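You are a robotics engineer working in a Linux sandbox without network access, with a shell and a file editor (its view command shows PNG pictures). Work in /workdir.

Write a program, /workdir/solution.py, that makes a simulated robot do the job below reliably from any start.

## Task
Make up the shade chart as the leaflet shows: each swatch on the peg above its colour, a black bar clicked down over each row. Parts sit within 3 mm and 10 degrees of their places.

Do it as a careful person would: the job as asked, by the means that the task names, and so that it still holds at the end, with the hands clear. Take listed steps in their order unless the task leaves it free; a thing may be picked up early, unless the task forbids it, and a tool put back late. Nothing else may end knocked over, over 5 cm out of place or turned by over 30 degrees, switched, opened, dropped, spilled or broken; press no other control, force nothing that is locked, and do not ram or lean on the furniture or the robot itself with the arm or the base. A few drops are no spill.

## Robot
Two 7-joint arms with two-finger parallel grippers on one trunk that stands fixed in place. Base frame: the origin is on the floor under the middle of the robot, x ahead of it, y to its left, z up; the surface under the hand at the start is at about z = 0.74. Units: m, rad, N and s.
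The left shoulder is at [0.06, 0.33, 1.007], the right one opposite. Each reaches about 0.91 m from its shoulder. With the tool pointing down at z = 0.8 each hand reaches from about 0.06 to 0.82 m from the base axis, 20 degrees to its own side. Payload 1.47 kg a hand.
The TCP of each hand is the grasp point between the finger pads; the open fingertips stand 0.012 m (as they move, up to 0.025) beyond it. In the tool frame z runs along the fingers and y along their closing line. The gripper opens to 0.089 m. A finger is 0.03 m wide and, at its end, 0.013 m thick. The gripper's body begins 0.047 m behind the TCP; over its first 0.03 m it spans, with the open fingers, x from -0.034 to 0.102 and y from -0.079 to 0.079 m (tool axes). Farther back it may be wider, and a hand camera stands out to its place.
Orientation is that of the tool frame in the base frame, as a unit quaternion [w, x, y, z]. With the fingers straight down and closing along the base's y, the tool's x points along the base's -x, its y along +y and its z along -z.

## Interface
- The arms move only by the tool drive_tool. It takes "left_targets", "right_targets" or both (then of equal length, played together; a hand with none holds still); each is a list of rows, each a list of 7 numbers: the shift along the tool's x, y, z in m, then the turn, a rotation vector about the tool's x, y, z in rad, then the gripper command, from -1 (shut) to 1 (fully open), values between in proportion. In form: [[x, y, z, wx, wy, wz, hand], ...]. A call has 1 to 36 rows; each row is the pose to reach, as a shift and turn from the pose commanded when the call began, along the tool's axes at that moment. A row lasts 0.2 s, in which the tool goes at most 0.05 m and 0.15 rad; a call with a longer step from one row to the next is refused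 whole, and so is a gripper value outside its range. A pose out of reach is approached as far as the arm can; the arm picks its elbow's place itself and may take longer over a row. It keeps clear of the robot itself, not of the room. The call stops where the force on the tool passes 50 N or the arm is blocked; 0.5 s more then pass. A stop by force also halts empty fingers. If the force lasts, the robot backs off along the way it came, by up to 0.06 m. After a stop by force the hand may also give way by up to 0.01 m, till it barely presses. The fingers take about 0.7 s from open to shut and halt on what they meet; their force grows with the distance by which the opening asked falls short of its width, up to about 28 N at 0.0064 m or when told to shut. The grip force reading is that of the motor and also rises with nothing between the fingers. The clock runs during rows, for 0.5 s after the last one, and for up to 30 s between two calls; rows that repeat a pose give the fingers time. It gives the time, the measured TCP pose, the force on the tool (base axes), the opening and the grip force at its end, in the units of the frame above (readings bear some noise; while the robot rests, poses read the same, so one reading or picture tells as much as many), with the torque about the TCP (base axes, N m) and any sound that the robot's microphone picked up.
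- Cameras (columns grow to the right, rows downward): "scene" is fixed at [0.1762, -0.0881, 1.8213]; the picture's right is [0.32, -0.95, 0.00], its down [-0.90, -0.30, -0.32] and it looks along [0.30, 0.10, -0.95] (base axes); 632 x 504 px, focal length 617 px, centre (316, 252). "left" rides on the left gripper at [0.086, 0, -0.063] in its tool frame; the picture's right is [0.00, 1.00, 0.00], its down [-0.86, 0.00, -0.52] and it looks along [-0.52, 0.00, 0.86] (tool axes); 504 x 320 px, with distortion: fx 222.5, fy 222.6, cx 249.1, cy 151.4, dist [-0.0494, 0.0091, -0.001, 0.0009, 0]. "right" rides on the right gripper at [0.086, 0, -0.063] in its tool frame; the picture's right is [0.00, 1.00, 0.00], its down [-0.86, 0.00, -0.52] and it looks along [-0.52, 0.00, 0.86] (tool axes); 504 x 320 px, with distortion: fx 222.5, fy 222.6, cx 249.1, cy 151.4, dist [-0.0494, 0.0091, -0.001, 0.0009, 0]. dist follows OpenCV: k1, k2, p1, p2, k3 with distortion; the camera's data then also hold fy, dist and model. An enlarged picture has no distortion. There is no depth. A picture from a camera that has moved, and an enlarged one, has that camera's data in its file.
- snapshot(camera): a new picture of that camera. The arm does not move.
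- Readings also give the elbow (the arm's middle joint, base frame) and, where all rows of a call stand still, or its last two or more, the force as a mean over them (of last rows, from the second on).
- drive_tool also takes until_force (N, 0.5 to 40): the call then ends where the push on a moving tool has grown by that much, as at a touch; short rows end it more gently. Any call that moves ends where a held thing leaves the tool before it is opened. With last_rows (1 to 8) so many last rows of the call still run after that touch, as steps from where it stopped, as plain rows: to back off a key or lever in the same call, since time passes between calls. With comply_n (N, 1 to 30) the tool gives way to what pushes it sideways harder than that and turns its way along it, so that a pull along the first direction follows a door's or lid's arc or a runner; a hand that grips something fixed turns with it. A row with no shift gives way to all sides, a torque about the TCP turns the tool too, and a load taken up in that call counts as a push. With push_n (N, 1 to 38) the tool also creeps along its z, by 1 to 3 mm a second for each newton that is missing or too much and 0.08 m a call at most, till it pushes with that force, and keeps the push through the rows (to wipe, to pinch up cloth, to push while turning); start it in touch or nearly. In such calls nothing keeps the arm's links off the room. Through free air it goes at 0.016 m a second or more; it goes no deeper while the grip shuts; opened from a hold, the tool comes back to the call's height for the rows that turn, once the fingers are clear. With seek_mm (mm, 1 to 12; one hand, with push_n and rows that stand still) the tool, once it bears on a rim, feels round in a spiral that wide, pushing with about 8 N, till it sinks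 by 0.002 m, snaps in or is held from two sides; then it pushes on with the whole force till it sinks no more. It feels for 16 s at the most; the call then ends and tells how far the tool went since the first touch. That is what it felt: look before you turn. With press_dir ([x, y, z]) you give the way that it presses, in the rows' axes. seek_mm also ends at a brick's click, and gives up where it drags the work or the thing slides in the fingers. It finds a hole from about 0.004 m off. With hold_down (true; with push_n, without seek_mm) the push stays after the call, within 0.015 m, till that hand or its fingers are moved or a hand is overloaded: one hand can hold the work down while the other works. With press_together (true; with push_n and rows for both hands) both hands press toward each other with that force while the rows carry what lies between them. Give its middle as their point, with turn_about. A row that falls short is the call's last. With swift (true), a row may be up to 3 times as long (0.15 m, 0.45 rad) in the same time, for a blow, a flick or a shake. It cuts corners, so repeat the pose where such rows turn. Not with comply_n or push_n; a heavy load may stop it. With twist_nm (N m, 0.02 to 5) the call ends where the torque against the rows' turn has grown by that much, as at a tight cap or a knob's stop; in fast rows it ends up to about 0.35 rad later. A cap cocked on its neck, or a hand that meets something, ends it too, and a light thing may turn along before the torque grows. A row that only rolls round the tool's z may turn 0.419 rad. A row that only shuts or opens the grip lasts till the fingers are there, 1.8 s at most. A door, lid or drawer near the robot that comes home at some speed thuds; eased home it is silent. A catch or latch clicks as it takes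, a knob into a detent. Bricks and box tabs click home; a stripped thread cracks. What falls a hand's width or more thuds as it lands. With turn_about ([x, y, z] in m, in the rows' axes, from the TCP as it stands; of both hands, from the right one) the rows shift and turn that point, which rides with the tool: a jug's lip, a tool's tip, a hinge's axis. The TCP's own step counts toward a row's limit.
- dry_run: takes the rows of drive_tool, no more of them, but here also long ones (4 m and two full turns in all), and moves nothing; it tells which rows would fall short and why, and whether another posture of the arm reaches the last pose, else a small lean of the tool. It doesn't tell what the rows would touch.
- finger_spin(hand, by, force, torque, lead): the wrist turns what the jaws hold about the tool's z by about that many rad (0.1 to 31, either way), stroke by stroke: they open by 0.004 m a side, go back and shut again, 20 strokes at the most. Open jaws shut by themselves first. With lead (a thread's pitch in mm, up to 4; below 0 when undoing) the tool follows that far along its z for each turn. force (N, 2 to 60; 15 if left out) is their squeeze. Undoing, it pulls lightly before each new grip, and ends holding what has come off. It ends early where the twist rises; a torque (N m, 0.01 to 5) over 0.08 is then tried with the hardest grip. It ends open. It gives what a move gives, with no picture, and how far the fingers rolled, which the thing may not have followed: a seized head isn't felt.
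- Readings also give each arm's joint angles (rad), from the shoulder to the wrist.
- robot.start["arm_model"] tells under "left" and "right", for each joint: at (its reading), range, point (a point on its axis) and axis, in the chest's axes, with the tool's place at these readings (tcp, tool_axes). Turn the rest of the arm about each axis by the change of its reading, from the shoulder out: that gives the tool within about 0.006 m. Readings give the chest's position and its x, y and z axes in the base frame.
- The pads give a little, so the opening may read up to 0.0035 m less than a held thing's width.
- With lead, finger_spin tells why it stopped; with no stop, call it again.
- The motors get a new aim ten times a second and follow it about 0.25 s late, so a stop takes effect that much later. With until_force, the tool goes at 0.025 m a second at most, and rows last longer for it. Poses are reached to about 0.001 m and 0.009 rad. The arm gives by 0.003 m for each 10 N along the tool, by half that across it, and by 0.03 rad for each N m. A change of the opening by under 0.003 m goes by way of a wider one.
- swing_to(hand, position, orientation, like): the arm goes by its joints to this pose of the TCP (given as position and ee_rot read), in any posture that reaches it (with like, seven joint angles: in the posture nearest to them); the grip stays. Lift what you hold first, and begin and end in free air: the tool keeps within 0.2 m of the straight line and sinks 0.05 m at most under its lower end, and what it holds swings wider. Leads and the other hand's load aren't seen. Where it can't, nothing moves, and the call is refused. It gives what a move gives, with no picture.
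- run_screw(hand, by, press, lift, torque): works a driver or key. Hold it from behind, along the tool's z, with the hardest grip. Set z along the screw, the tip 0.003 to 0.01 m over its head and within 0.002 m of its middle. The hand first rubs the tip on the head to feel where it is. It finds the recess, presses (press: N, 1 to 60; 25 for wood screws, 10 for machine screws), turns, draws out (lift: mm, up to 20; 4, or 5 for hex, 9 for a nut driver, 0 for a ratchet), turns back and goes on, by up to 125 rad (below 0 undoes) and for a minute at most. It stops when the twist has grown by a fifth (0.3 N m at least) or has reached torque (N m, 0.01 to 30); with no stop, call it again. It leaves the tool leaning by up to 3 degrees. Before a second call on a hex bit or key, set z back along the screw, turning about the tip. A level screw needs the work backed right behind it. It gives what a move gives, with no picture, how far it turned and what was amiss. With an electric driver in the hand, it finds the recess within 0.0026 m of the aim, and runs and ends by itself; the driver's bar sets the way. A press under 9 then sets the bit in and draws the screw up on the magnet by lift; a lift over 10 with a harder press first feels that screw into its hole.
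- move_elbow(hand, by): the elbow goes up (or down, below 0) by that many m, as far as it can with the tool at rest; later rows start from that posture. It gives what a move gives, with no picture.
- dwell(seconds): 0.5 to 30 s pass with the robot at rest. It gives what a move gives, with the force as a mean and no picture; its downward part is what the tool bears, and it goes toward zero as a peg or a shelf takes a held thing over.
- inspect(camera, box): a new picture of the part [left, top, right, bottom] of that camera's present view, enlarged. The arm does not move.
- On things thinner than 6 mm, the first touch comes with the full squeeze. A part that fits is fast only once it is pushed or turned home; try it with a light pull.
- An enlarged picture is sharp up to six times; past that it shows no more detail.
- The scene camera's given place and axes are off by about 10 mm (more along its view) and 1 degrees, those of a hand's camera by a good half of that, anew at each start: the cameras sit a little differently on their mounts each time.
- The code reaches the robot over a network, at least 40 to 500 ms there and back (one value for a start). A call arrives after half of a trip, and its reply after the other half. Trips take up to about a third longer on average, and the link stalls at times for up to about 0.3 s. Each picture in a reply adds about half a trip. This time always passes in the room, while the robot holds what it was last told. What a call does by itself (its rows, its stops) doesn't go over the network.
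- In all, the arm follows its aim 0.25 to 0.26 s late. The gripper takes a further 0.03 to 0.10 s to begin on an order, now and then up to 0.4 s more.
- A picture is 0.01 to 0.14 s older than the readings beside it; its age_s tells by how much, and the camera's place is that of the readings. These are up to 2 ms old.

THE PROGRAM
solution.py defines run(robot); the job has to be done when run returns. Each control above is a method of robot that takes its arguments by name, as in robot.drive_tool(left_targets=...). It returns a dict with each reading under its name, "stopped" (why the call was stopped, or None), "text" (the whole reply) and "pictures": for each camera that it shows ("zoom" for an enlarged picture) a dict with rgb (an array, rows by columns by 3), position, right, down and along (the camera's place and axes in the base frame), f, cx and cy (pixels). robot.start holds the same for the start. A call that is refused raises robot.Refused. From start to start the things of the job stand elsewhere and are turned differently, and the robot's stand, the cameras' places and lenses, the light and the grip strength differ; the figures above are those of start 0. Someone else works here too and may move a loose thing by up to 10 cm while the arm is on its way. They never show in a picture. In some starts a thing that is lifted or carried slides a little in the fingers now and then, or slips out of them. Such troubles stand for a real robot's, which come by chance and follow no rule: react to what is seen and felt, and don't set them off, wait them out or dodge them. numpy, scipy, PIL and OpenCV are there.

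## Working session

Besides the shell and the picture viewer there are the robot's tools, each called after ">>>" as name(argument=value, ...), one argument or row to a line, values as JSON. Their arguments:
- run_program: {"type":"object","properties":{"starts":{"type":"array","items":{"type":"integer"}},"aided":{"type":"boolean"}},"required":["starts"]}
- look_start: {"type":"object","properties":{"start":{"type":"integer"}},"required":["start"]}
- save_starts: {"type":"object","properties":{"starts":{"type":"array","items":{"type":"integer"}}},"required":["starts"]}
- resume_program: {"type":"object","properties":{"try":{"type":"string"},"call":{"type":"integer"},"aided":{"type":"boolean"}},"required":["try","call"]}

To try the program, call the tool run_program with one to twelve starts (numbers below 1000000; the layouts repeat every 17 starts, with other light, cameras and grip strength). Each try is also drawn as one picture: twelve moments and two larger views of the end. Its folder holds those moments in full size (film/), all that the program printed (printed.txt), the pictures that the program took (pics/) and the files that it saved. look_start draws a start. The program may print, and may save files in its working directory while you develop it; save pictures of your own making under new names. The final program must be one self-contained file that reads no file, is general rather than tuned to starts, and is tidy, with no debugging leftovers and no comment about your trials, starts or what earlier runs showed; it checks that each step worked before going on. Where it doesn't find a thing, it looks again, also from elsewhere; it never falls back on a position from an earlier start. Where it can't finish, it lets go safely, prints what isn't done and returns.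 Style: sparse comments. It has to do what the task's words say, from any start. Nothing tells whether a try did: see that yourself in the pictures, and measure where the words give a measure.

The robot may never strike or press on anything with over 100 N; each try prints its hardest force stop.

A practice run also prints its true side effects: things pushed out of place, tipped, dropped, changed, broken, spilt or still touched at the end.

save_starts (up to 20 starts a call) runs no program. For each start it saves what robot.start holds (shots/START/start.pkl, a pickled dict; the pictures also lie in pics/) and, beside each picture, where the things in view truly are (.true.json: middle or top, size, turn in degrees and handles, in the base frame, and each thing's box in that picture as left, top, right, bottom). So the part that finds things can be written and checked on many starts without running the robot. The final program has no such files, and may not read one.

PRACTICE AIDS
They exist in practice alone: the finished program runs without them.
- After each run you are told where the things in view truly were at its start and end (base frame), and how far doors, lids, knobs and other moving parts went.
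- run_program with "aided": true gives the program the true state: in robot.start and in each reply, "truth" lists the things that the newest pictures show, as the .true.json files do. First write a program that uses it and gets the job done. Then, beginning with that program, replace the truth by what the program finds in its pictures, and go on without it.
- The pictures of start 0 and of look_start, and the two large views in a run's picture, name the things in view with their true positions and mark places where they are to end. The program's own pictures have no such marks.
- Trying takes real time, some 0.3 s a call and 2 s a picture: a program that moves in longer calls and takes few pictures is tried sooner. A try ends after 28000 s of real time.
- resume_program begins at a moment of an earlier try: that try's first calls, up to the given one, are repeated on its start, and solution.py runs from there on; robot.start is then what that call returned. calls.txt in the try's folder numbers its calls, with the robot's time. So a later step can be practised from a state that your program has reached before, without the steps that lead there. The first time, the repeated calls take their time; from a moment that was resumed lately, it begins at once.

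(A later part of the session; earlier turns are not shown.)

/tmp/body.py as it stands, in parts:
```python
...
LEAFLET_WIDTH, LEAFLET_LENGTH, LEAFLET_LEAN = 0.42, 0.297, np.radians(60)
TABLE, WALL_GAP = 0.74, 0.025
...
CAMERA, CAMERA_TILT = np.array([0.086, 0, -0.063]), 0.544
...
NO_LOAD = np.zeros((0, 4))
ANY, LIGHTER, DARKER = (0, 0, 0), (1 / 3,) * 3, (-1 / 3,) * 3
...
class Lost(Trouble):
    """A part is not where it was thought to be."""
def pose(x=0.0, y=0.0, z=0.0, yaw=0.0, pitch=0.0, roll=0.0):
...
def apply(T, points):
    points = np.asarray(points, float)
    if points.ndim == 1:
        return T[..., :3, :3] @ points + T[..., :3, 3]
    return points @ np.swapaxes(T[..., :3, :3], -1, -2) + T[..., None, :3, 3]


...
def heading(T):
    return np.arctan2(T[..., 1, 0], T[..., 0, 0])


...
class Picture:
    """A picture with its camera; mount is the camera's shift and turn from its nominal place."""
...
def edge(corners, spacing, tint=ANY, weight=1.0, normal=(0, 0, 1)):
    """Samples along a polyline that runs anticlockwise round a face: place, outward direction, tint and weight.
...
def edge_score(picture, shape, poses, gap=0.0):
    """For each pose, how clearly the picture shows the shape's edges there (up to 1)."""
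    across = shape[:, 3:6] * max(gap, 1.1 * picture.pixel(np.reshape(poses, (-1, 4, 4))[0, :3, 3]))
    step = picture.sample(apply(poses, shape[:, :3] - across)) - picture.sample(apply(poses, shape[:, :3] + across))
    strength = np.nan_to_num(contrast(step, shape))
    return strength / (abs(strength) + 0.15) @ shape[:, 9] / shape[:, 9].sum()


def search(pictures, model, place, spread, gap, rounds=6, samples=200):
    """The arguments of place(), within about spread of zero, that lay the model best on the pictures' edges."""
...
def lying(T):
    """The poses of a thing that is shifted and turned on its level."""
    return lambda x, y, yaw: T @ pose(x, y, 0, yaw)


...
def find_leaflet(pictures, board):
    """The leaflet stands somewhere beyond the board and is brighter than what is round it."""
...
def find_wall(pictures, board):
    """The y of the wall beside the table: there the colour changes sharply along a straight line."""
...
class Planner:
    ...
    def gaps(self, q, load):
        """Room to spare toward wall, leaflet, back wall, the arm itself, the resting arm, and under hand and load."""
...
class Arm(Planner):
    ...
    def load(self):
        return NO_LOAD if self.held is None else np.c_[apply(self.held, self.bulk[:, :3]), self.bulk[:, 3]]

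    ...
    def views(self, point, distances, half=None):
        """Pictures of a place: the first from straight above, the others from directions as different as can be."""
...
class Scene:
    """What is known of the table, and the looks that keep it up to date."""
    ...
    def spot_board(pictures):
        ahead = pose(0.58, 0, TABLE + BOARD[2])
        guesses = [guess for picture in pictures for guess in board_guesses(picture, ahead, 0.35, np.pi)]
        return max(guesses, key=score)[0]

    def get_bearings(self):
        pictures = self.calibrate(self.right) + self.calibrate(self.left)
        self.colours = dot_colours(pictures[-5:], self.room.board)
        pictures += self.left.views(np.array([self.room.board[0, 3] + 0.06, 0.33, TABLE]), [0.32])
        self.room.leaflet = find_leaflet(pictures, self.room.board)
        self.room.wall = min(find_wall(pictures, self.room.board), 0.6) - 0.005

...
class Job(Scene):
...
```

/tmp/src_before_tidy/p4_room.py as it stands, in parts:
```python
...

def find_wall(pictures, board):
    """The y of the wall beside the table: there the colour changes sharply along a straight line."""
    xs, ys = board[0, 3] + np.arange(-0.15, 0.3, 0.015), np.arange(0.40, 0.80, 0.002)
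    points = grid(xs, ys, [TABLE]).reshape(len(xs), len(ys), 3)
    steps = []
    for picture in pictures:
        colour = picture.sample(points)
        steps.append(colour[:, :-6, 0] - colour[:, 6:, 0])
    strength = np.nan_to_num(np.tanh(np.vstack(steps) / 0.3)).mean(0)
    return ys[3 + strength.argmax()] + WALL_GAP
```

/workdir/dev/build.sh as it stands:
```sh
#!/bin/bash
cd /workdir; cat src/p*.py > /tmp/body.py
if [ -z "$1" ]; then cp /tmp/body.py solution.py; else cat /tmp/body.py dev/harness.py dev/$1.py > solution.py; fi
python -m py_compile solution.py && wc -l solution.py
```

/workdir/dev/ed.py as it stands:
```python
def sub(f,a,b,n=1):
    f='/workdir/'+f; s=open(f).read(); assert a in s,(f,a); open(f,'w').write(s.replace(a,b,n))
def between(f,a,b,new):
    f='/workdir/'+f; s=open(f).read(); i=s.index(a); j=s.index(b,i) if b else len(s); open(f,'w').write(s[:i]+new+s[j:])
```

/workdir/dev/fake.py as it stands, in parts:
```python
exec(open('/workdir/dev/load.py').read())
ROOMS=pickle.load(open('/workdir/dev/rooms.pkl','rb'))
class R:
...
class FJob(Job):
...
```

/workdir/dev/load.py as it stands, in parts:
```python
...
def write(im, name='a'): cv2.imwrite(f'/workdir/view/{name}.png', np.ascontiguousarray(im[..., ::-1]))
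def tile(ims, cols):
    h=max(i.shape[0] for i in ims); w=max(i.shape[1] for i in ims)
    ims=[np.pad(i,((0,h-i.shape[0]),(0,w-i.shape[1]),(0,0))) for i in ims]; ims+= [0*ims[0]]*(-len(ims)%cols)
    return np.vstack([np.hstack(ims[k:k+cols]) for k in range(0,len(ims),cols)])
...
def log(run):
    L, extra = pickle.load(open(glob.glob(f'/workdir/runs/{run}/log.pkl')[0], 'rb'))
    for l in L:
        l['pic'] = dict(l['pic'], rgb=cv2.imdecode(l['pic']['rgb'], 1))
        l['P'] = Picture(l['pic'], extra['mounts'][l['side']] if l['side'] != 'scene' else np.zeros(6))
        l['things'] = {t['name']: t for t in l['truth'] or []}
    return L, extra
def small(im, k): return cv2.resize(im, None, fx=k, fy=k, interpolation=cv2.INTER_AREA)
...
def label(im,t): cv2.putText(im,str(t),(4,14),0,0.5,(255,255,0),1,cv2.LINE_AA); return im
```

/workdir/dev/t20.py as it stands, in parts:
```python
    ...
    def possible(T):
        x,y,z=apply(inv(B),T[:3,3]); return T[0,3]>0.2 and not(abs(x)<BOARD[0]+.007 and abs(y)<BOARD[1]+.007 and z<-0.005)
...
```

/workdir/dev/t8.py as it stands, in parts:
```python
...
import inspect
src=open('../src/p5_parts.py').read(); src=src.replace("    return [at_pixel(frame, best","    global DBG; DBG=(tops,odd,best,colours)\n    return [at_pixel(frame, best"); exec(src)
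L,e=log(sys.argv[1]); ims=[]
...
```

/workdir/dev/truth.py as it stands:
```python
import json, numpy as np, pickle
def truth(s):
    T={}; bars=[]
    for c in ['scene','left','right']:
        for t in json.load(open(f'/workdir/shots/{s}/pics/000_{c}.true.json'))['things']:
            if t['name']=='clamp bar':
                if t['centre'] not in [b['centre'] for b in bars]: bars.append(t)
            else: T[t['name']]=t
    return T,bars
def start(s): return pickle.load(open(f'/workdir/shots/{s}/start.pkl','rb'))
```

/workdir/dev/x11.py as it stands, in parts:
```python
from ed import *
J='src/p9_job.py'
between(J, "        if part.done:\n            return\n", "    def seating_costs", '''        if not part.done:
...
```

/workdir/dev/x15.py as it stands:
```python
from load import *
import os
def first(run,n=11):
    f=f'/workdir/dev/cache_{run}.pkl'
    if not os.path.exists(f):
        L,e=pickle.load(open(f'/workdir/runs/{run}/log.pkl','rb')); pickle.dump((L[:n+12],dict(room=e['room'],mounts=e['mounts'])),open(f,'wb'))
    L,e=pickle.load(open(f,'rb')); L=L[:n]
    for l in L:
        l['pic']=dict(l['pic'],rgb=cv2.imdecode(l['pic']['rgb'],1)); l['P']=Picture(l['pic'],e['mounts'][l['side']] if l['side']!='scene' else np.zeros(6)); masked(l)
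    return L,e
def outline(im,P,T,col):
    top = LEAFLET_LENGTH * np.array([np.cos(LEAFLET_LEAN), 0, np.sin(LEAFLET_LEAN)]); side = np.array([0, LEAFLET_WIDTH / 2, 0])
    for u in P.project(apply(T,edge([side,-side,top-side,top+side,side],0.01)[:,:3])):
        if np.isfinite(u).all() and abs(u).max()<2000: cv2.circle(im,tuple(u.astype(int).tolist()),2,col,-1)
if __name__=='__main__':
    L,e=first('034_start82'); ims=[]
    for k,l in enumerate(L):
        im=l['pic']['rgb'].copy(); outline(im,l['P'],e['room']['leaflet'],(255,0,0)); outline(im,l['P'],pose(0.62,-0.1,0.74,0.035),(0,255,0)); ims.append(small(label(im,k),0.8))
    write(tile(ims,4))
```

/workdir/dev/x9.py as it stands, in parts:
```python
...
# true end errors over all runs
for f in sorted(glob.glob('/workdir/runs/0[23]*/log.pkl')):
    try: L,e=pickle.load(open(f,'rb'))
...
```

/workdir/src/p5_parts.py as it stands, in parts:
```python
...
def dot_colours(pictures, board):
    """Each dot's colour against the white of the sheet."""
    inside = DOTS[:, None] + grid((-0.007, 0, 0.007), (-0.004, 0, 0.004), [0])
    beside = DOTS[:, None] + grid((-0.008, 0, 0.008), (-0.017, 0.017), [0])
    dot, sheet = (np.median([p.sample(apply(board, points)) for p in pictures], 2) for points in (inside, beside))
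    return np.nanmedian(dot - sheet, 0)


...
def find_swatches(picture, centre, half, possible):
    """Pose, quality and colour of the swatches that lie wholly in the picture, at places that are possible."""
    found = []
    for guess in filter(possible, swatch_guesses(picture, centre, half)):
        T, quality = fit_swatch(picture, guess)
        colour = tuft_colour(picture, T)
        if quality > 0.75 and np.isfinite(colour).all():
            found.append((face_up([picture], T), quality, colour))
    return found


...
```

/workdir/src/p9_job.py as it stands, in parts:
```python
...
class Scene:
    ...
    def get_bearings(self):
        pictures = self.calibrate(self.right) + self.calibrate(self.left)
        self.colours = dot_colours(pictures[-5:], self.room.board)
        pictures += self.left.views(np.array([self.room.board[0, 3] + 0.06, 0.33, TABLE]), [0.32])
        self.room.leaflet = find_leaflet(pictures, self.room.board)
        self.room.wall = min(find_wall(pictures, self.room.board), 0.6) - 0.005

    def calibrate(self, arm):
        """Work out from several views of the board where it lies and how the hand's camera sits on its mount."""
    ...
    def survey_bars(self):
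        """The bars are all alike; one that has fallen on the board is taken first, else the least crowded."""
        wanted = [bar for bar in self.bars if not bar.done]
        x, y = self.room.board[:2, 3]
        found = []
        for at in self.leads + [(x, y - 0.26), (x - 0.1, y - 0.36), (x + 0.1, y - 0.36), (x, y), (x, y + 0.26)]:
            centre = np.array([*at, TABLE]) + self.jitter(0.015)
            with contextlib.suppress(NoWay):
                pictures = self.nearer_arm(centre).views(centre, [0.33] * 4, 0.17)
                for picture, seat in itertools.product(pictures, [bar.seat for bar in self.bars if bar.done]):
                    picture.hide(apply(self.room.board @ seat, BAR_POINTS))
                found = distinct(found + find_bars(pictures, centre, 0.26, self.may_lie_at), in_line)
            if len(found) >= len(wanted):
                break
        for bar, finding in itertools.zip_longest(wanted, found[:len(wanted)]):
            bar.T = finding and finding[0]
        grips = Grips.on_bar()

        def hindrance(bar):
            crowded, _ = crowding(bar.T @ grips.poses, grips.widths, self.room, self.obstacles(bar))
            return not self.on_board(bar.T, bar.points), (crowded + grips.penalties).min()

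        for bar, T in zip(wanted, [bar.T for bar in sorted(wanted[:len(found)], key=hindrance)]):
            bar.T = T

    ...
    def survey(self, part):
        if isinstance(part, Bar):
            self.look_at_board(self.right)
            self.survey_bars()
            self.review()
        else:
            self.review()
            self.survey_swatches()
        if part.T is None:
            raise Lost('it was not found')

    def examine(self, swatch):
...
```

```bash
cd /workdir/dev; export OPENBLAS_NUM_THREADS=1; cat > x16.py <<'E'
from x15 import *
ROOMS=pickle.load(open('/workdir/dev/rooms.pkl','rb'))
top = LEAFLET_LENGTH * np.array([np.cos(LEAFLET_LEAN), 0, np.sin(LEAFLET_LEAN)]); side = np.array([0, LEAFLET_WIDTH / 2, 0])
face = (-np.sin(LEAFLET_LEAN), 0, np.cos(LEAFLET_LEAN))
shape = edge([side, -side, top - side, top + side, side], 0.008, (0.5, 0.3, 0.2), normal=face)
ys=np.arange(-0.2,0.2,0.004)
for d in sorted(glob.glob('/workdir/runs/0[23]*/log.pkl')):
    run=d.split('/')[-2]
    if int(run[:3])<22: continue
    try: L,e=first(run)
    except Exception as ex: print(run,ex); continue
    k=int(run.split('start')[1])%17; T=e['room']['leaflet']; P=[l['P'] for l in L]
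    s=sum(edge_score(p,shape,T@pose(0,ys),0.008) for p in P); b=s.argmax(); far=abs(ys-ys[b])>0.03
    print(run,k,'est',T[:2,3].round(3),'%.2f'%heading(T),'room',ROOMS[k][0][:2,3].round(3),'board y %.3f'%L[0]['board'][1,3],'rescan %.3f'%ys[b],'score %.2f next %.2f'%(s[b],s[far].max()),flush=True)
E
time python x16.py
```

```text
022_start14 14 est [ 0.621 -0.101] 0.03 room [ 0.614 -0.099] board y -0.084 rescan 0.004 score 1.08 next 0.92
023_start0 0 est [ 0.718 -0.123] 0.07 room [ 0.715 -0.124] board y -0.102 rescan 0.000 score 1.17 next 0.98
023_start11 11 est [ 0.851 -0.134] -0.06 room [ 0.865 -0.139] board y -0.108 rescan -0.004 score 0.89 next 0.63
023_start14 14 est [ 0.621 -0.102] 0.04 room [ 0.614 -0.099] board y -0.084 rescan 0.004 score 1.06 next 0.93
023_start7 7 est [0.747 0.068] -0.01 room [0.747 0.032] board y 0.003 rescan 0.004 score 0.86 next 0.71
023_start9 9 est [0.919 0.036] 0.03 room [0.935 0.047] board y -0.099 rescan 0.004 score 0.67 next 0.39
025_start18 1 est [0.871 0.019] 0.17 room [0.881 0.014] board y -0.024 rescan 0.000 score 1.17 next 0.86
025_start20 3 est [0.745 0.119] 0.15 room [0.759 0.12 ] board y 0.003 rescan 0.000 score 0.92 next 0.56
025_start21 4 est [ 0.875 -0.122] -0.05 room [ 0.87  -0.126] board y -0.075 rescan -0.004 score 0.95 next 0.69
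025_start23 6 est [ 0.812 -0.041] 0.04 room [ 0.806 -0.045] board y 0.000 rescan 0.004 score 0.90 next 0.61
025_start29 12 est [ 0.797 -0.061] 0.03 room [ 0.785 -0.061] board y -0.093 rescan 0.004 score 0.88 next 0.74
025_start30 13 est [ 0.88  -0.027] 0.05 room [ 0.887 -0.018] board y -0.090 rescan 0.004 score 0.79 next 0.58
025_start32 15 est [ 0.782 -0.079] -0.10 room [ 0.798 -0.084] board y -0.090 rescan 0.000 score 1.19 next 0.78
025_start33 16 est [ 0.684 -0.08 ] 0.04 room [ 0.685 -0.087] board y -0.078 rescan -0.004 score 1.18 next 0.98
026_start34 0 est [ 0.717 -0.123] 0.07 room [ 0.715 -0.124] board y -0.087 rescan 0.000 score 1.11 next 0.92
026_start36 2 est [ 0.843 -0.076] 0.06 room [ 0.839 -0.079] board y -0.048 rescan 0.000 score 0.94 next 0.59
026_start39 5 est [ 0.778 -0.033] -0.02 room [ 0.782 -0.043] board y -0.081 rescan 0.000 score 1.36 next 0.93
026_start42 8 est [ 0.946 -0.116] -0.09 room [ 0.903 -0.069] board y -0.078 rescan 0.040 score 0.81 next 0.79
026_start45 11 est [ 0.848 -0.138] -0.04 room [ 0.865 -0.139] board y -0.105 rescan -0.004 score 0.73 next 0.55
026_start48 14 est [ 0.62  -0.091] 0.03 room [ 0.614 -0.099] board y -0.096 rescan 0.000 score 1.14 next 0.98
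029_start2 2 est [ 0.846 -0.078] 0.06 room [ 0.839 -0.079] board y -0.051 rescan 0.004 score 0.92 next 0.61
030_start51 0 est [ 0.717 -0.12 ] 0.07 room [ 0.715 -0.124] board y -0.084 rescan 0.000 score 1.24 next 0.98
030_start56 unsupported operand type(s) for /: 'NoneType' and 'int'
030_start62 11 est [ 0.845 -0.14 ] -0.06 room [ 0.865 -0.139] board y -0.102 rescan 0.000 score 0.84 next 0.59
030_start63 12 est [ 0.788 -0.053] 0.04 room [ 0.785 -0.061] board y -0.090 rescan 0.004 score 0.96 next 0.66
030_start65 14 est [ 0.616 -0.09 ] 0.04 room [ 0.614 -0.099] board y -0.084 rescan -0.004 score 1.00 next 0.91
030_start66 15 est [ 0.786 -0.08 ] -0.09 room [ 0.798 -0.084] board y -0.099 rescan 0.000 score 1.21 next 0.81
031_start12 12 est [ 0.788 -0.052] 0.03 room [ 0.785 -0.061] board y -0.087 rescan 0.004 score 0.97 next 0.71
032_start63 12 est [ 0.787 -0.051] 0.04 room [ 0.785 -0.061] board y -0.090 rescan 0.004 score 0.99 next 0.67
033_start109 7 est [0.745 0.07 ] 0.01 room [0.747 0.032] board y -0.006 rescan 0.000 score 0.99 next 0.87
033_start110 8 est [ 0.941 -0.079] -0.06 room [ 0.903 -0.069] board y -0.096 rescan 0.004 score 1.01 next 0.78
033_start114 12 est [ 0.786 -0.053] 0.04 room [ 0.785 -0.061] board y -0.099 rescan 0.000 score 0.80 next 0.56
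034_start68 0 est [ 0.714 -0.118] 0.06 room [ 0.715 -0.124] board y -0.090 rescan 0.000 score 1.34 next 0.90
034_start77 9 est [0.922 0.037] 0.03 room [0.935 0.047] board y -0.090 rescan -0.008 score 0.59 next 0.42
034_start82 14 est [ 0.619 -0.016] 0.03 room [ 0.614 -0.099] board y -0.078 rescan -0.076 score 1.12 next 1.05
real	0m11.070s
user	0m7.555s
sys	0m1.174s
```

```bash
cd /workdir; export OPENBLAS_NUM_THREADS=1; grep -c "survey Lost" runs/02[5-9]*/debug.txt runs/03[0-3]*/debug.txt | grep -v ":0"; python - <<'E'
import sys; sys.path.insert(0,'dev')
from ed import *
between('src/p4_room.py','    found = []\n    for x, y, yaw in trials','def find_wall','''
    def refine(T):
        place = lying(T)
        shift, quality = search(pictures, lambda eye: shape, place, (0.01, 0.02, 0.04), 0.012, rounds=3, samples=120)
        return place(*shift), quality

    best, _ = max((refine(pose(x, y, TABLE, yaw)) for x, y, yaw in trials[np.argsort(-scores)[:6]]), key=score)
    # The foot shows best, but only the sides tell the place along it.
    along = best @ pose(0, np.arange(-0.2, 0.2, 0.004))
    return refine(along[sum(edge_score(p, shape, along, 0.008) for p in pictures).argmax()])[0]


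''')
sub('src/p5_parts.py','if quality > 0.75 and np.isfinite(colour).all():','if quality > 0.75 and np.isfinite(colour).all() and possible(T):')
sub('src/p9_job.py','''        pictures = self.calibrate(self.right) + self.calibrate(self.left)
        self.colours = dot_colours(pictures[-5:], self.room.board)
        pictures += self.left.views''','''        pictures = []
        for arm in (self.right, self.left):
            of_board = self.calibrate(arm)
            pictures += of_board
            corner = apply(self.room.leaflet, (-0.03, arm.linkage.outward * LEAFLET_WIDTH / 2, 0))
            with contextlib.suppress(NoWay):
                pictures += arm.views(corner, [0.42])
        self.colours = dot_colours(of_board, self.room.board)
        pictures += self.left.views''')
sub('src/p9_job.py','''        if part.T is None:
            raise Lost('it was not found')''','''        if part.T is None:
            part.effort += 4
            raise Lost('it was not found')''')
E
cat src/p4_room.py | head -24; cat dev/ed.py; ls shots | wc -l; cd dev; cat > x17.py <<'E'
from x15 import *
import fake
from fake import FJob
for k in range(17):
    j=FJob(k); out=[]
    for arm in (j.right,j.left):
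        arm.views(j.room.board[:3,3],(0.30,0.22,0.26,0.2,0.24))
        corner = apply(j.room.leaflet, (-0.03, arm.linkage.outward * LEAFLET_WIDTH / 2, 0))
        try:
            arm.views(corner,[0.42]); out.append(f'{arm.side} tcp-corner {(arm.T[:3,3]-corner).round(2)} cam {(apply(arm.T,CAMERA)-corner).round(2)} gap {arm.gaps(arm.q[None],NO_LOAD)[1][0,:3].round(2)}')
        except NoWay as e: out.append(str(e))
    print(k,*out,flush=True)
E
python x17.py
```

```text
def find_leaflet(pictures, board):
    """The leaflet stands somewhere beyond the board and is brighter than what is round it."""
    top = LEAFLET_LENGTH * np.array([np.cos(LEAFLET_LEAN), 0, np.sin(LEAFLET_LEAN)])
    side = np.array([0, LEAFLET_WIDTH / 2, 0])
    face = (-np.sin(LEAFLET_LEAN), 0, np.cos(LEAFLET_LEAN))
    shape = edge([side, -side, top - side, top + side, side], 0.025, (0.5, 0.3, 0.2), normal=face)
    trials = grid(np.arange(0.14, 0.40, 0.012), np.arange(-0.3, 0.3, 0.02), np.arange(-0.45, 0.46, 0.06))
    trials[:, :2] += board[:2, 3]
    scores = sum(edge_score(p, shape, pose(*trials.T[:2], TABLE, trials[:, 2]), 0.012) for p in pictures)

    def refine(T):
        place = lying(T)
        shift, quality = search(pictures, lambda eye: shape, place, (0.01, 0.02, 0.04), 0.012, rounds=3, samples=120)
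        return place(*shift), quality

    best, _ = max((refine(pose(x, y, TABLE, yaw)) for x, y, yaw in trials[np.argsort(-scores)[:6]]), key=score)
    # The foot shows best, but only the sides tell the place along it.
    along = best @ pose(0, np.arange(-0.2, 0.2, 0.004))
    return refine(along[sum(edge_score(p, shape, along, 0.008) for p in pictures).argmax()])[0]


def find_wall(pictures, board):
    """The y of the wall beside the table: there the colour changes sharply along a straight line."""
    xs, ys = board[0, 3] + np.arange(-0.15, 0.3, 0.015), np.arange(0.40, 0.80, 0.002)
def sub(f,a,b,n=1):
    f='/workdir/'+f; s=open(f).read(); assert a in s,(f,a); open(f,'w').write(s.replace(a,b,n))
def between(f,a,b,new):
    f='/workdir/'+f; s=open(f).read(); i=s.index(a); j=s.index(b,i) if b else len(s); open(f,'w').write(s[:i]+new+s[j:])
17
0 right tcp-corner [-0.02 -0.03  0.33] cam [0.01 0.02 0.42] gap [0.75 0.14 0.17] left tcp-corner [-0.    0.04  0.33] cam [-0.   -0.02  0.42] gap [0.08 0.11 0.16]
1 right tcp-corner [-0.12 -0.    0.32] cam [-0.07 -0.    0.41] gap [0.63 0.24 0.23] left tcp-corner [-0.03  0.02  0.33] cam [ 0.02 -0.01  0.42] gap [0.1  0.15 0.23]
2 right tcp-corner [-0.03 -0.02  0.33] cam [0.02 0.01 0.42] gap [0.77 0.16 0.18] left tcp-corner [-0.04  0.    0.33] cam [0.02 0.   0.42] gap [0.15 0.17 0.19]
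3 right tcp-corner [-0.04 -0.    0.33] cam [ 0.02 -0.    0.42] gap [0.6  0.17 0.16] left tcp-corner [-0.03 -0.02  0.33] cam [0.02 0.01 0.42] gap [0.21 0.17 0.22]
4 right tcp-corner [-0.04 -0.    0.33] cam [ 0.02 -0.    0.42] gap [0.75 0.17 0.19] left tcp-corner [-0.1   0.06  0.32] cam [-0.06  0.03  0.41] gap [0.12 0.22 0.26]
5 right tcp-corner [-0.03  0.02  0.33] cam [ 0.02 -0.01  0.42] gap [0.6  0.16 0.2 ] left tcp-corner [-0.03  0.02  0.33] cam [ 0.02 -0.01  0.42] gap [0.08 0.16 0.18]
6 right tcp-corner [-0.03 -0.02  0.33] cam [0.02 0.01 0.42] gap [0.75 0.16 0.18] left tcp-corner [-0.03 -0.02  0.33] cam [0.02 0.01 0.42] gap [0.16 0.16 0.2 ]
7 right tcp-corner [-0.03  0.02  0.33] cam [ 0.02 -0.01  0.42] gap [0.6  0.16 0.19] left tcp-corner [-0.03 -0.02  0.33] cam [0.02 0.01 0.42] gap [0.16 0.16 0.19]
8 right tcp-corner [-0.1   0.06  0.32] cam [-0.06  0.03  0.41] gap [0.62 0.23 0.29] left tcp-corner [-0.11  0.07  0.3 ] cam [-0.09  0.05  0.41] gap [0.12 0.23 0.27]
9 right tcp-corner [-0.13 -0.    0.3 ] cam [-0.11 -0.    0.41] gap [0.57 0.24 0.31] left tcp-corner [-0.12  0.    0.32] cam [-0.07  0.    0.41] gap [0.09 0.24 0.28]
10 right tcp-corner [-0.12 -0.    0.32] cam [-0.07 -0.    0.41] gap [0.68 0.24 0.27] left tcp-corner [-0.1   0.06  0.32] cam [-0.06  0.03  0.41] gap [0.13 0.22 0.26]
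11 right tcp-corner [-0.04  0.    0.33] cam [0.02 0.   0.42] gap [0.75 0.17 0.2 ] left tcp-corner [-0.1   0.06  0.32] cam [-0.06  0.03  0.41] gap [0.1  0.23 0.25]
12 right tcp-corner [-0.03  0.02  0.33] cam [ 0.02 -0.01  0.42] gap [0.63 0.16 0.18] left tcp-corner [-0.03 -0.02  0.33] cam [0.02 0.01 0.42] gap [0.1  0.16 0.2 ]
13 right tcp-corner [-0.1  -0.06  0.32] cam [-0.06 -0.03  0.41] gap [0.72 0.23 0.25] left tcp-corner [-0.1   0.06  0.32] cam [-0.06  0.03  0.41] gap [0.09 0.21 0.28]
14 right tcp-corner [-0.    0.04  0.33] cam [-0.   -0.02  0.42] gap [0.6  0.11 0.15] left tcp-corner [-0.03 -0.02  0.33] cam [0.02 0.01 0.42] gap [0.1  0.16 0.2 ]
15 right tcp-corner [-0.03  0.02  0.33] cam [ 0.02 -0.01  0.42] gap [0.65 0.16 0.21] left tcp-corner [-0.03  0.02  0.33] cam [ 0.02 -0.01  0.42] gap [0.1  0.16 0.17]
16 right tcp-corner [-0.02  0.03  0.33] cam [ 0.01 -0.02  0.42] gap [0.62 0.13 0.17] left tcp-corner [-0.    0.04  0.33] cam [-0.   -0.02  0.42] gap [0.1  0.11 0.16]
```

```bash
cd /workdir/dev; export OPENBLAS_NUM_THREADS=1; ls ../runs/034_start82/pics | head -8; cat ../runs/034_start82/pics/000_scene.json | head -c 600; echo; cat > x18.py <<'E'
from x15 import *
import json
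from PIL import Image
ROOMS=pickle.load(open('/workdir/dev/rooms.pkl','rb'))
runs=[d.split('/')[-2] for d in sorted(glob.glob('/workdir/runs/0[23]*/log.pkl')) if int(d.split('/')[-2][:3])>=22]
runs=sorted(runs,key=lambda r:int(r.split('start')[1])%17)[int(sys.argv[1])::2]
for run in runs:
    try: L,e=first(run)
    except Exception as ex: continue
    k=int(run.split('start')[1])%17; B=L[10]['board']
    T=find_leaflet([l['P'] for l in L],B)
    print(k,run,'hand',T[:2,3].round(3),'%.2f'%heading(T),'wall %.3f'%e['room']['wall'],'start',end=' ')
    S=[Picture(d) for d in start(k)['pictures'].values()]; T=find_leaflet(S,Scene.spot_board(S)); print(T[:2,3].round(3),'%.2f'%heading(T),flush=True)
E
(python x18.py 0 > /tmp/a0 & python x18.py 1 > /tmp/a1; wait); sort -n /tmp/a0 /tmp/a1
```

```text
000_left.json
000_left.png
000_right.json
000_right.png
000_scene.json
000_scene.png
004_right.json
004_right.png
{"position": [0.1749, -0.8013, 1.3692], "right": [0.9707, -0.2401, 0.0], "down": [-0.148, -0.5984, -0.7874], "along": [0.1891, 0.7644, -0.6164], "f": 523.4, "cx": 316.0, "cy": 252.0, "age_s": 0.025}
0 023_start0 hand [ 0.715 -0.12 ] 0.06 wall 0.498 start [ 0.714 -0.125] 0.05
0 026_start34 hand [ 0.717 -0.123] 0.06 wall 0.494 start [ 0.714 -0.125] 0.05
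0 030_start51 hand [ 0.714 -0.12 ] 0.06 wall 0.494 start [ 0.714 -0.125] 0.05
0 034_start68 hand [ 0.718 -0.12 ] 0.07 wall 0.494 start [ 0.714 -0.125] 0.05
1 025_start18 hand [0.871 0.019] 0.17 wall 0.544 start [0.883 0.014] 0.18
2 026_start36 hand [ 0.843 -0.073] 0.06 wall 0.546 start [ 0.842 -0.078] 0.03
2 029_start2 hand [ 0.847 -0.072] 0.07 wall 0.548 start [ 0.842 -0.078] 0.03
3 025_start20 hand [0.744 0.121] 0.14 wall 0.595 start [0.759 0.12 ] 0.16
4 025_start21 hand [ 0.877 -0.12 ] -0.07 wall 0.500 start [ 0.875 -0.126] -0.03
5 026_start39 hand [ 0.781 -0.035] -0.02 wall 0.498 start [ 0.781 -0.043] -0.01
6 025_start23 hand [ 0.81  -0.042] 0.03 wall 0.548 start [ 0.805 -0.044] 0.03
7 023_start7 hand [0.746 0.066] -0.01 wall 0.595 start [0.748 0.031] -0.01
7 033_start109 hand [0.743 0.071] 0.01 wall 0.595 start [0.748 0.031] -0.01
8 026_start42 hand [ 0.945 -0.067] -0.07 wall 0.500 start [ 0.946 -0.073] -0.06
8 033_start110 hand [ 0.941 -0.077] -0.07 wall 0.494 start [ 0.946 -0.073] -0.06
9 023_start9 hand [0.92  0.038] 0.03 wall 0.498 start [0.938 0.047] 0.03
9 034_start77 hand [0.926 0.031] 0.02 wall 0.498 start [0.938 0.047] 0.03
11 023_start11 hand [ 0.846 -0.138] -0.06 wall 0.500 start [ 0.865 -0.138] -0.07
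11 026_start45 hand [ 0.853 -0.13 ] -0.08 wall 0.494 start [ 0.865 -0.138] -0.07
11 030_start62 hand [ 0.845 -0.14 ] -0.05 wall 0.498 start [ 0.865 -0.138] -0.07
12 025_start29 hand [ 0.795 -0.05 ] 0.00 wall 0.502 start [ 0.782 -0.06 ] 0.04
12 030_start63 hand [ 0.787 -0.053] 0.05 wall 0.496 start [ 0.782 -0.06 ] 0.04
12 031_start12 hand [ 0.793 -0.054] 0.02 wall 0.502 start [ 0.782 -0.06 ] 0.04
12 032_start63 hand [ 0.787 -0.052] 0.05 wall 0.494 start [ 0.782 -0.06 ] 0.04
12 033_start114 hand [ 0.787 -0.051] 0.04 wall 0.498 start [ 0.782 -0.06 ] 0.04
13 025_start30 hand [ 0.879 -0.026] 0.05 wall 0.494 start [ 0.886 -0.021] 0.07
14 022_start14 hand [ 0.618 -0.096] 0.02 wall 0.500 start [ 0.612 -0.097] 0.03
14 023_start14 hand [ 0.621 -0.097] 0.02 wall 0.502 start [ 0.612 -0.097] 0.03
14 026_start48 hand [ 0.62  -0.091] 0.03 wall 0.496 start [ 0.612 -0.097] 0.03
14 030_start65 hand [ 0.618 -0.091] 0.02 wall 0.498 start [ 0.612 -0.097] 0.03
14 034_start82 hand [0.616 0.037] 0.05 wall 0.494 start [ 0.612 -0.097] 0.03
15 025_start32 hand [ 0.783 -0.079] -0.10 wall 0.496 start [ 0.799 -0.083] -0.11
15 030_start66 hand [ 0.786 -0.078] -0.11 wall 0.494 start [ 0.799 -0.083] -0.11
16 025_start33 hand [ 0.684 -0.081] 0.04 wall 0.494 start [ 0.685 -0.089] 0.05
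```

```bash
cd /workdir; cat > dev/e16.py <<'E'

def experiment(robot):
    job = Job(robot); first = job.room.leaflet @ pose(0.02); job.get_bearings()
    print('start', first[:2, 3].round(3), 'hand', job.room.leaflet[:2, 3].round(3), round(heading(job.room.leaflet), 2), 'wall', round(job.room.wall, 3))
E
dev/build.sh e16
```

```text
1676 solution.py
```

>>> run_program(
  starts=[82,42,75,99],
  aided=true,
)

```text
start 82: the program ran to its end; ended at 84 s after 30 calls; force stops 0; side effects: none; picture: runs/035_start82/film.png
truly, at the start (base frame, m): shade board middle [0.418, -0.084, 0.759], turned -90.0 degrees; black swatch middle [0.212, 0.136, 0.746], turned 152.0 degrees; brown swatch middle [0.486, 0.179, 0.746], turned -98.0 degrees; beige swatch middle [0.693, 0.176, 0.746], turned 112.0 degrees; white swatch middle [0.556, 0.167, 0.746], turned 2.0 degrees; red swatch middle [0.235, 0.389, 0.746], turned -105.0 degrees; orange swatch middle [0.476, 0.381, 0.746], turned 18.0 degrees; yellow swatch middle [0.351, 0.375, 0.746], turned -41.0 degrees; pink swatch middle [0.388, 0.19, 0.746], turned -97.0 degrees; purple swatch middle [0.294, 0.166, 0.746], turned 10.0 degrees; blue swatch middle [0.379, 0.094, 0.746], turned 65.0 degrees; green swatch middle [0.473, 0.099, 0.746], turned -156.0 degrees; grey swatch middle [0.445, 0.273, 0.746], turned -146.0 degrees; clamp bar middle [0.458, -0.266, 0.754], turned -8.0 degrees; clamp bar middle [0.3, -0.42, 0.744], turned 10.0 degrees; clamp bar middle [0.316, -0.313, 0.754], turned 1.0 degrees
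truly, at the end (base frame, m): shade board middle [0.418, -0.084, 0.759], turned -90.0 degrees; black swatch middle [0.212, 0.136, 0.746], turned 152.0 degrees; brown swatch middle [0.486, 0.179, 0.746], turned -98.0 degrees; beige swatch middle [0.693, 0.176, 0.746], turned 112.0 degrees; white swatch middle [0.556, 0.167, 0.746], turned 2.0 degrees; red swatch middle [0.235, 0.389, 0.746], turned -105.0 degrees; orange swatch middle [0.476, 0.381, 0.746], turned 18.0 degrees; yellow swatch middle [0.351, 0.375, 0.746], turned -41.0 degrees; pink swatch middle [0.388, 0.19, 0.746], turned -97.0 degrees; purple swatch middle [0.294, 0.166, 0.746], turned 10.0 degrees; blue swatch middle [0.379, 0.094, 0.746], turned 65.0 degrees; green swatch middle [0.473, 0.099, 0.746], turned -156.0 degrees; grey swatch middle [0.445, 0.273, 0.746], turned -146.0 degrees; clamp bar middle [0.458, -0.266, 0.754], turned -8.0 degrees; clamp bar middle [0.3, -0.42, 0.744], turned 10.0 degrees; clamp bar middle [0.316, -0.313, 0.754], turned 1.0 degrees
start [ 0.616 -0.073] hand [ 0.615 -0.095] 0.03 wall 0.496
t 83.8 cpu 36 calls 30 pics 13 effort 0 0 0 0 0 0 0 0 0 0 0 0 0 0 0 []

start 42: the program ran to its end; ended at 79 s after 29 calls; force stops 0; side effects: none; picture: runs/035_start42/film.png
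truly, at the start (base frame, m): shade board middle [0.726, -0.091, 0.759], turned -90.0 degrees; black swatch middle [0.923, 0.234, 0.746], turned 136.0 degrees; brown swatch middle [0.672, 0.134, 0.746], turned -155.0 degrees; beige swatch middle [0.532, 0.182, 0.746], turned 167.0 degrees; white swatch middle [0.829, 0.088, 0.746], turned -67.0 degrees; red swatch middle [0.616, 0.409, 0.746], turned 36.0 degrees; orange swatch middle [0.701, 0.3, 0.746], turned -35.0 degrees; yellow swatch middle [0.739, 0.221, 0.746], turned -76.0 degrees; pink swatch middle [0.551, 0.082, 0.746], turned 71.0 degrees; purple swatch middle [0.614, 0.238, 0.746], turned 144.0 degrees; blue swatch middle [0.887, 0.368, 0.746], turned 77.0 degrees; green swatch middle [0.807, 0.167, 0.746], turned 93.0 degrees; grey swatch middle [0.566, 0.326, 0.746], turned -135.0 degrees; clamp bar middle [0.733, -0.265, 0.754], turned 2.0 degrees; clamp bar middle [0.713, -0.44, 0.744], turned -165.0 degrees; clamp bar middle [0.736, -0.349, 0.754], turned 2.0 degrees
truly, at the end (base frame, m): shade board middle [0.726, -0.091, 0.759], turned -90.0 degrees; black swatch middle [0.923, 0.234, 0.746], turned 136.0 degrees; brown swatch middle [0.672, 0.134, 0.746], turned -155.0 degrees; beige swatch middle [0.532, 0.182, 0.746], turned 167.0 degrees; white swatch middle [0.829, 0.088, 0.746], turned -67.0 degrees; red swatch middle [0.616, 0.409, 0.746], turned 36.0 degrees; orange swatch middle [0.701, 0.3, 0.746], turned -35.0 degrees; yellow swatch middle [0.739, 0.221, 0.746], turned -76.0 degrees; pink swatch middle [0.551, 0.082, 0.746], turned 71.0 degrees; purple swatch middle [0.614, 0.238, 0.746], turned 144.0 degrees; blue swatch middle [0.887, 0.368, 0.746], turned 77.0 degrees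; green swatch middle [0.807, 0.167, 0.746], turned 93.0 degrees; grey swatch middle [0.566, 0.326, 0.746], turned -135.0 degrees; clamp bar middle [0.733, -0.265, 0.754], turned 2.0 degrees; clamp bar middle [0.713, -0.44, 0.744], turned -165.0 degrees; clamp bar middle [0.736, -0.349, 0.754], turned 2.0 degrees
start [ 0.963 -0.072] hand [ 0.941 -0.078] -0.06 wall 0.494
t 79.2 cpu 33 calls 29 pics 13 effort 0 0 0 0 0 0 0 0 0 0 0 0 0 0 0 []

start 75: the program ran to its end; ended at 78 s after 28 calls; force stops 0; side effects: none; picture: runs/035_start75/film.png
truly, at the start (base frame, m): shade board middle [0.52, 0.0, 0.759], turned -86.0 degrees; black swatch middle [0.41, 0.342, 0.746], turned 132.0 degrees; brown swatch middle [0.503, 0.235, 0.746], turned 131.0 degrees; beige swatch middle [0.319, 0.269, 0.746], turned -176.0 degrees; white swatch middle [0.668, 0.26, 0.746], turned -169.0 degrees; red swatch middle [0.51, 0.317, 0.746], turned 13.0 degrees; orange swatch middle [0.74, 0.404, 0.746], turned 95.0 degrees; yellow swatch middle [0.598, 0.311, 0.746], turned -121.0 degrees; pink swatch middle [0.592, 0.192, 0.746], turned -126.0 degrees; purple swatch middle [0.325, 0.183, 0.746], turned 174.0 degrees; blue swatch middle [0.411, 0.468, 0.746], turned 104.0 degrees; green swatch middle [0.539, 0.447, 0.746], turned 46.0 degrees; grey swatch middle [0.416, 0.252, 0.746], turned 98.0 degrees; clamp bar middle [0.456, -0.338, 0.744], turned -149.0 degrees; clamp bar middle [0.463, -0.223, 0.754], turned 180.0 degrees; clamp bar middle [0.48, -0.252, 0.754], turned 0.0 degrees
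truly, at the end (base frame, m): shade board middle [0.52, 0.0, 0.759], turned -86.0 degrees; black swatch middle [0.41, 0.342, 0.746], turned 132.0 degrees; brown swatch middle [0.503, 0.235, 0.746], turned 131.0 degrees; beige swatch middle [0.319, 0.269, 0.746], turned -176.0 degrees; white swatch middle [0.668, 0.26, 0.746], turned -169.0 degrees; red swatch middle [0.51, 0.317, 0.746], turned 13.0 degrees; orange swatch middle [0.74, 0.404, 0.746], turned 95.0 degrees; yellow swatch middle [0.598, 0.311, 0.746], turned -121.0 degrees; pink swatch middle [0.592, 0.192, 0.746], turned -126.0 degrees; purple swatch middle [0.325, 0.183, 0.746], turned 174.0 degrees; blue swatch middle [0.411, 0.468, 0.746], turned 104.0 degrees; green swatch middle [0.539, 0.447, 0.746], turned 46.0 degrees; grey swatch middle [0.416, 0.252, 0.746], turned 98.0 degrees; clamp bar middle [0.456, -0.338, 0.744], turned -149.0 degrees; clamp bar middle [0.463, -0.223, 0.754], turned 180.0 degrees; clamp bar middle [0.48, -0.252, 0.754], turned 0.0 degrees
start [0.686 0.064] hand [0.744 0.067] -0.03 wall 0.594
t 77.8 cpu 33 calls 28 pics 13 effort 0 0 0 0 0 0 0 0 0 0 0 0 0 0 0 []

start 99: the program ran to its end; ended at 74 s after 29 calls; force stops 0; side effects: none; picture: runs/035_start99/film.png
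truly, at the start (base frame, m): shade board middle [0.418, -0.085, 0.759], turned -90.0 degrees; black swatch middle [0.212, 0.136, 0.746], turned 152.0 degrees; brown swatch middle [0.486, 0.179, 0.746], turned -98.0 degrees; beige swatch middle [0.693, 0.176, 0.746], turned 112.0 degrees; white swatch middle [0.556, 0.167, 0.746], turned 2.0 degrees; red swatch middle [0.235, 0.389, 0.746], turned -105.0 degrees; orange swatch middle [0.476, 0.381, 0.746], turned 18.0 degrees; yellow swatch middle [0.351, 0.375, 0.746], turned -41.0 degrees; pink swatch middle [0.388, 0.19, 0.746], turned -97.0 degrees; purple swatch middle [0.294, 0.165, 0.746], turned 10.0 degrees; blue swatch middle [0.379, 0.094, 0.746], turned 65.0 degrees; green swatch middle [0.473, 0.099, 0.746], turned -156.0 degrees; grey swatch middle [0.445, 0.273, 0.746], turned -146.0 degrees; clamp bar middle [0.458, -0.266, 0.754], turned -8.0 degrees; clamp bar middle [0.3, -0.42, 0.744], turned 10.0 degrees; clamp bar middle [0.316, -0.313, 0.754], turned 1.0 degrees
truly, at the end (base frame, m): shade board middle [0.418, -0.085, 0.759], turned -90.0 degrees; black swatch middle [0.212, 0.136, 0.746], turned 152.0 degrees; brown swatch middle [0.486, 0.179, 0.746], turned -98.0 degrees; beige swatch middle [0.693, 0.176, 0.746], turned 112.0 degrees; white swatch middle [0.556, 0.167, 0.746], turned 2.0 degrees; red swatch middle [0.235, 0.389, 0.746], turned -105.0 degrees; orange swatch middle [0.476, 0.381, 0.746], turned 18.0 degrees; yellow swatch middle [0.351, 0.375, 0.746], turned -41.0 degrees; pink swatch middle [0.388, 0.19, 0.746], turned -97.0 degrees; purple swatch middle [0.294, 0.165, 0.746], turned 10.0 degrees; blue swatch middle [0.379, 0.094, 0.746], turned 65.0 degrees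; green swatch middle [0.473, 0.099, 0.746], turned -156.0 degrees; grey swatch middle [0.445, 0.273, 0.746], turned -146.0 degrees; clamp bar middle [0.458, -0.266, 0.754], turned -8.0 degrees; clamp bar middle [0.3, -0.42, 0.744], turned 10.0 degrees; clamp bar middle [0.316, -0.313, 0.754], turned 1.0 degrees
start [ 0.622 -0.093] hand [ 0.615 -0.092] 0.03 wall 0.498
t 74.1 cpu 32 calls 29 pics 13 effort 0 0 0 0 0 0 0 0 0 0 0 0 0 0 0 []
```

```bash
cd /workdir/dev; export OPENBLAS_NUM_THREADS=1; cat > x19.py <<'E'
from x15 import *
top = LEAFLET_LENGTH * np.array([np.cos(LEAFLET_LEAN), 0, np.sin(LEAFLET_LEAN)]); side = np.array([0, LEAFLET_WIDTH / 2, 0])
face = (-np.sin(LEAFLET_LEAN), 0, np.cos(LEAFLET_LEAN))
ys=np.arange(-0.2,0.2,0.004); ims=[]
for run in ['035_start82','035_start42','035_start75','035_start99']:
    L,e=first(run,13); T=e['room']['leaflet']; P=[l['P'] for l in L]
    for k in (5,11):
        im=L[k]['pic']['rgb'].copy(); outline(im,P[k],T,(255,0,0)); ims.append(small(label(im,k),0.8))
    for name,tint,sp,gap in (('tint',(0.5,0.3,0.2),0.025,0.008),('tint',(0.5,0.3,0.2),0.008,0.004),('any',ANY,0.008,0.004)):
        shape = edge([side, -side, top - side, top + side, side], sp, tint, normal=face)
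        out=[]
        for sel in (P,[P[5],P[11]]):
            s=sum(edge_score(p,shape,T@pose(0,ys),gap) for p in sel); b=s.argmax(); far=abs(ys-ys[b])>0.03
            out.append('%.3f score %.2f next %.2f at %.2f |'%(ys[b],s[b],s[far].max(),ys[far][s[far].argmax()]))
        print(run,name,sp,gap,*out)
write(tile(ims,4))
E
python x19.py
```

```text
035_start82 tint 0.025 0.008 0.004 score 1.53 next 1.16 at 0.14 | 0.000 score 0.53 next 0.25 at 0.14 |
035_start82 tint 0.008 0.004 0.000 score 1.49 next 1.10 at 0.10 | 0.004 score 0.51 next 0.24 at -0.11 |
035_start82 any 0.008 0.004 0.004 score 1.58 next 1.40 at 0.04 | 0.004 score 0.51 next 0.36 at 0.04 |
035_start42 tint 0.025 0.008 0.004 score 1.48 next 1.12 at -0.04 | -0.004 score 0.59 next 0.39 at -0.04 |
035_start42 tint 0.008 0.004 0.000 score 1.15 next 0.91 at 0.06 | 0.000 score 0.51 next 0.32 at 0.06 |
035_start42 any 0.008 0.004 0.000 score 1.36 next 1.26 at 0.04 | 0.000 score 0.53 next 0.42 at 0.04 |
035_start75 tint 0.025 0.008 0.004 score 1.56 next 1.08 at -0.09 | 0.004 score 0.43 next 0.20 at -0.10 |
035_start75 tint 0.008 0.004 0.004 score 1.48 next 1.06 at -0.08 | 0.004 score 0.33 next 0.16 at -0.11 |
035_start75 any 0.008 0.004 0.004 score 1.65 next 1.44 at 0.04 | 0.004 score 0.38 next 0.25 at 0.05 |
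035_start99 tint 0.025 0.008 0.000 score 1.71 next 1.20 at -0.04 | -0.004 score 0.67 next 0.35 at 0.08 |
035_start99 tint 0.008 0.004 0.000 score 1.69 next 1.30 at 0.08 | 0.000 score 0.59 next 0.30 at 0.08 |
035_start99 any 0.008 0.004 0.000 score 1.73 next 1.58 at 0.04 | 0.000 score 0.59 next 0.44 at 0.06 |
```

View /workdir/view/a.png

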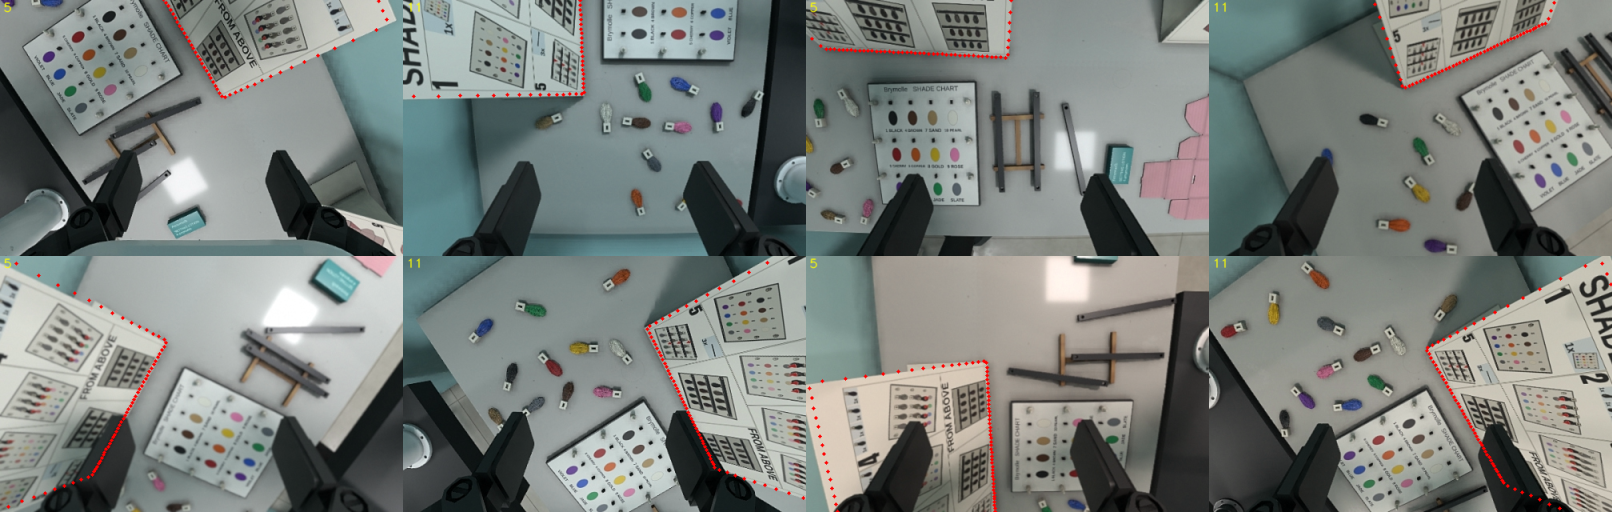

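```bash
cd /workdir/dev; export OPENBLAS_NUM_THREADS=1; cat > x20.py <<'E'
from load import *
import json
ROOMS=pickle.load(open('/workdir/dev/rooms.pkl','rb'))
REF={0:(.716,-.12),1:(.871,.019),2:(.845,-.073),3:(.744,.121),4:(.877,-.12),5:(.781,-.035),6:(.81,-.042),7:(.745,.068),8:(.942,-.075),9:(.923,.035),10:ROOMS[10][0][:2,3],11:(.847,-.137),12:(.788,-.052),13:(.879,-.026),14:(.617,-.094),15:(.785,-.079),16:(.684,-.081)}
runs={int(d.split('start')[1]):d for d in sorted(glob.glob('/workdir/runs/0*'))}
for n in sorted(runs)[int(sys.argv[1])::2]:
    S=[]
    try:
        for c in ('scene','left','right'):
            d=json.load(open(f'{runs[n]}/pics/000_{c}.json')); d={k:np.array(v) if isinstance(v,list) else v for k,v in d.items()}; d['rgb']=cv2.imread(f'{runs[n]}/pics/000_{c}.png')[...,::-1]; S.append(Picture(d))
    except Exception as e: continue
    B=Scene.spot_board(S); T=find_leaflet(S,B)
    print(n%17,n,'err',((T[:2,3]-REF[n%17])*1000).round(),'wall %.3f'%find_wall(S,B),flush=True)
E
(python x20.py 0 > /tmp/a0 & python x20.py 1 > /tmp/a1; wait); sort -n /tmp/a0 /tmp/a1 | paste - -
```

```text
0 34 err [-3.  2.] wall 0.511	0 51 err [ 5. 13.] wall 0.505
0 68 err [ 2. 12.] wall 0.487	1 18 err [-3.  3.] wall 0.541
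2 2 err [-3. -5.] wall 0.543	3 20 err [5. 8.] wall 0.601
4 21 err [-12.  -7.] wall 0.503	5 39 err [-5.  4.] wall 0.495
5 56 err [-11.   6.] wall 0.507	6 23 err [-5.  0.] wall 0.559
7 109 err [ 6. 12.] wall 0.613	7 75 err [-59.  -4.] wall 0.593
8 110 err [15.  2.] wall 0.495	8 42 err [21.  3.] wall 0.505
9 77 err [ 6. 11.] wall 0.515	11 45 err [ 7. -3.] wall 0.511
11 62 err [  8. -15.] wall 0.503	12 114 err [ 25. -20.] wall 0.477
12 12 err [-6. -8.] wall 0.493	12 29 err [32. 23.] wall 0.517
12 63 err [11.  2.] wall 0.501	13 30 err [-2.  1.] wall 0.505
14 48 err [ 2. -1.] wall 0.487	14 65 err [3. 1.] wall 0.509
14 82 err [-1. 21.] wall 0.507	14 99 err [5. 1.] wall 0.505
15 32 err [-0. 16.] wall 0.499	15 66 err [11.  2.] wall 0.503
16 33 err [2. 3.] wall 0.515	
```

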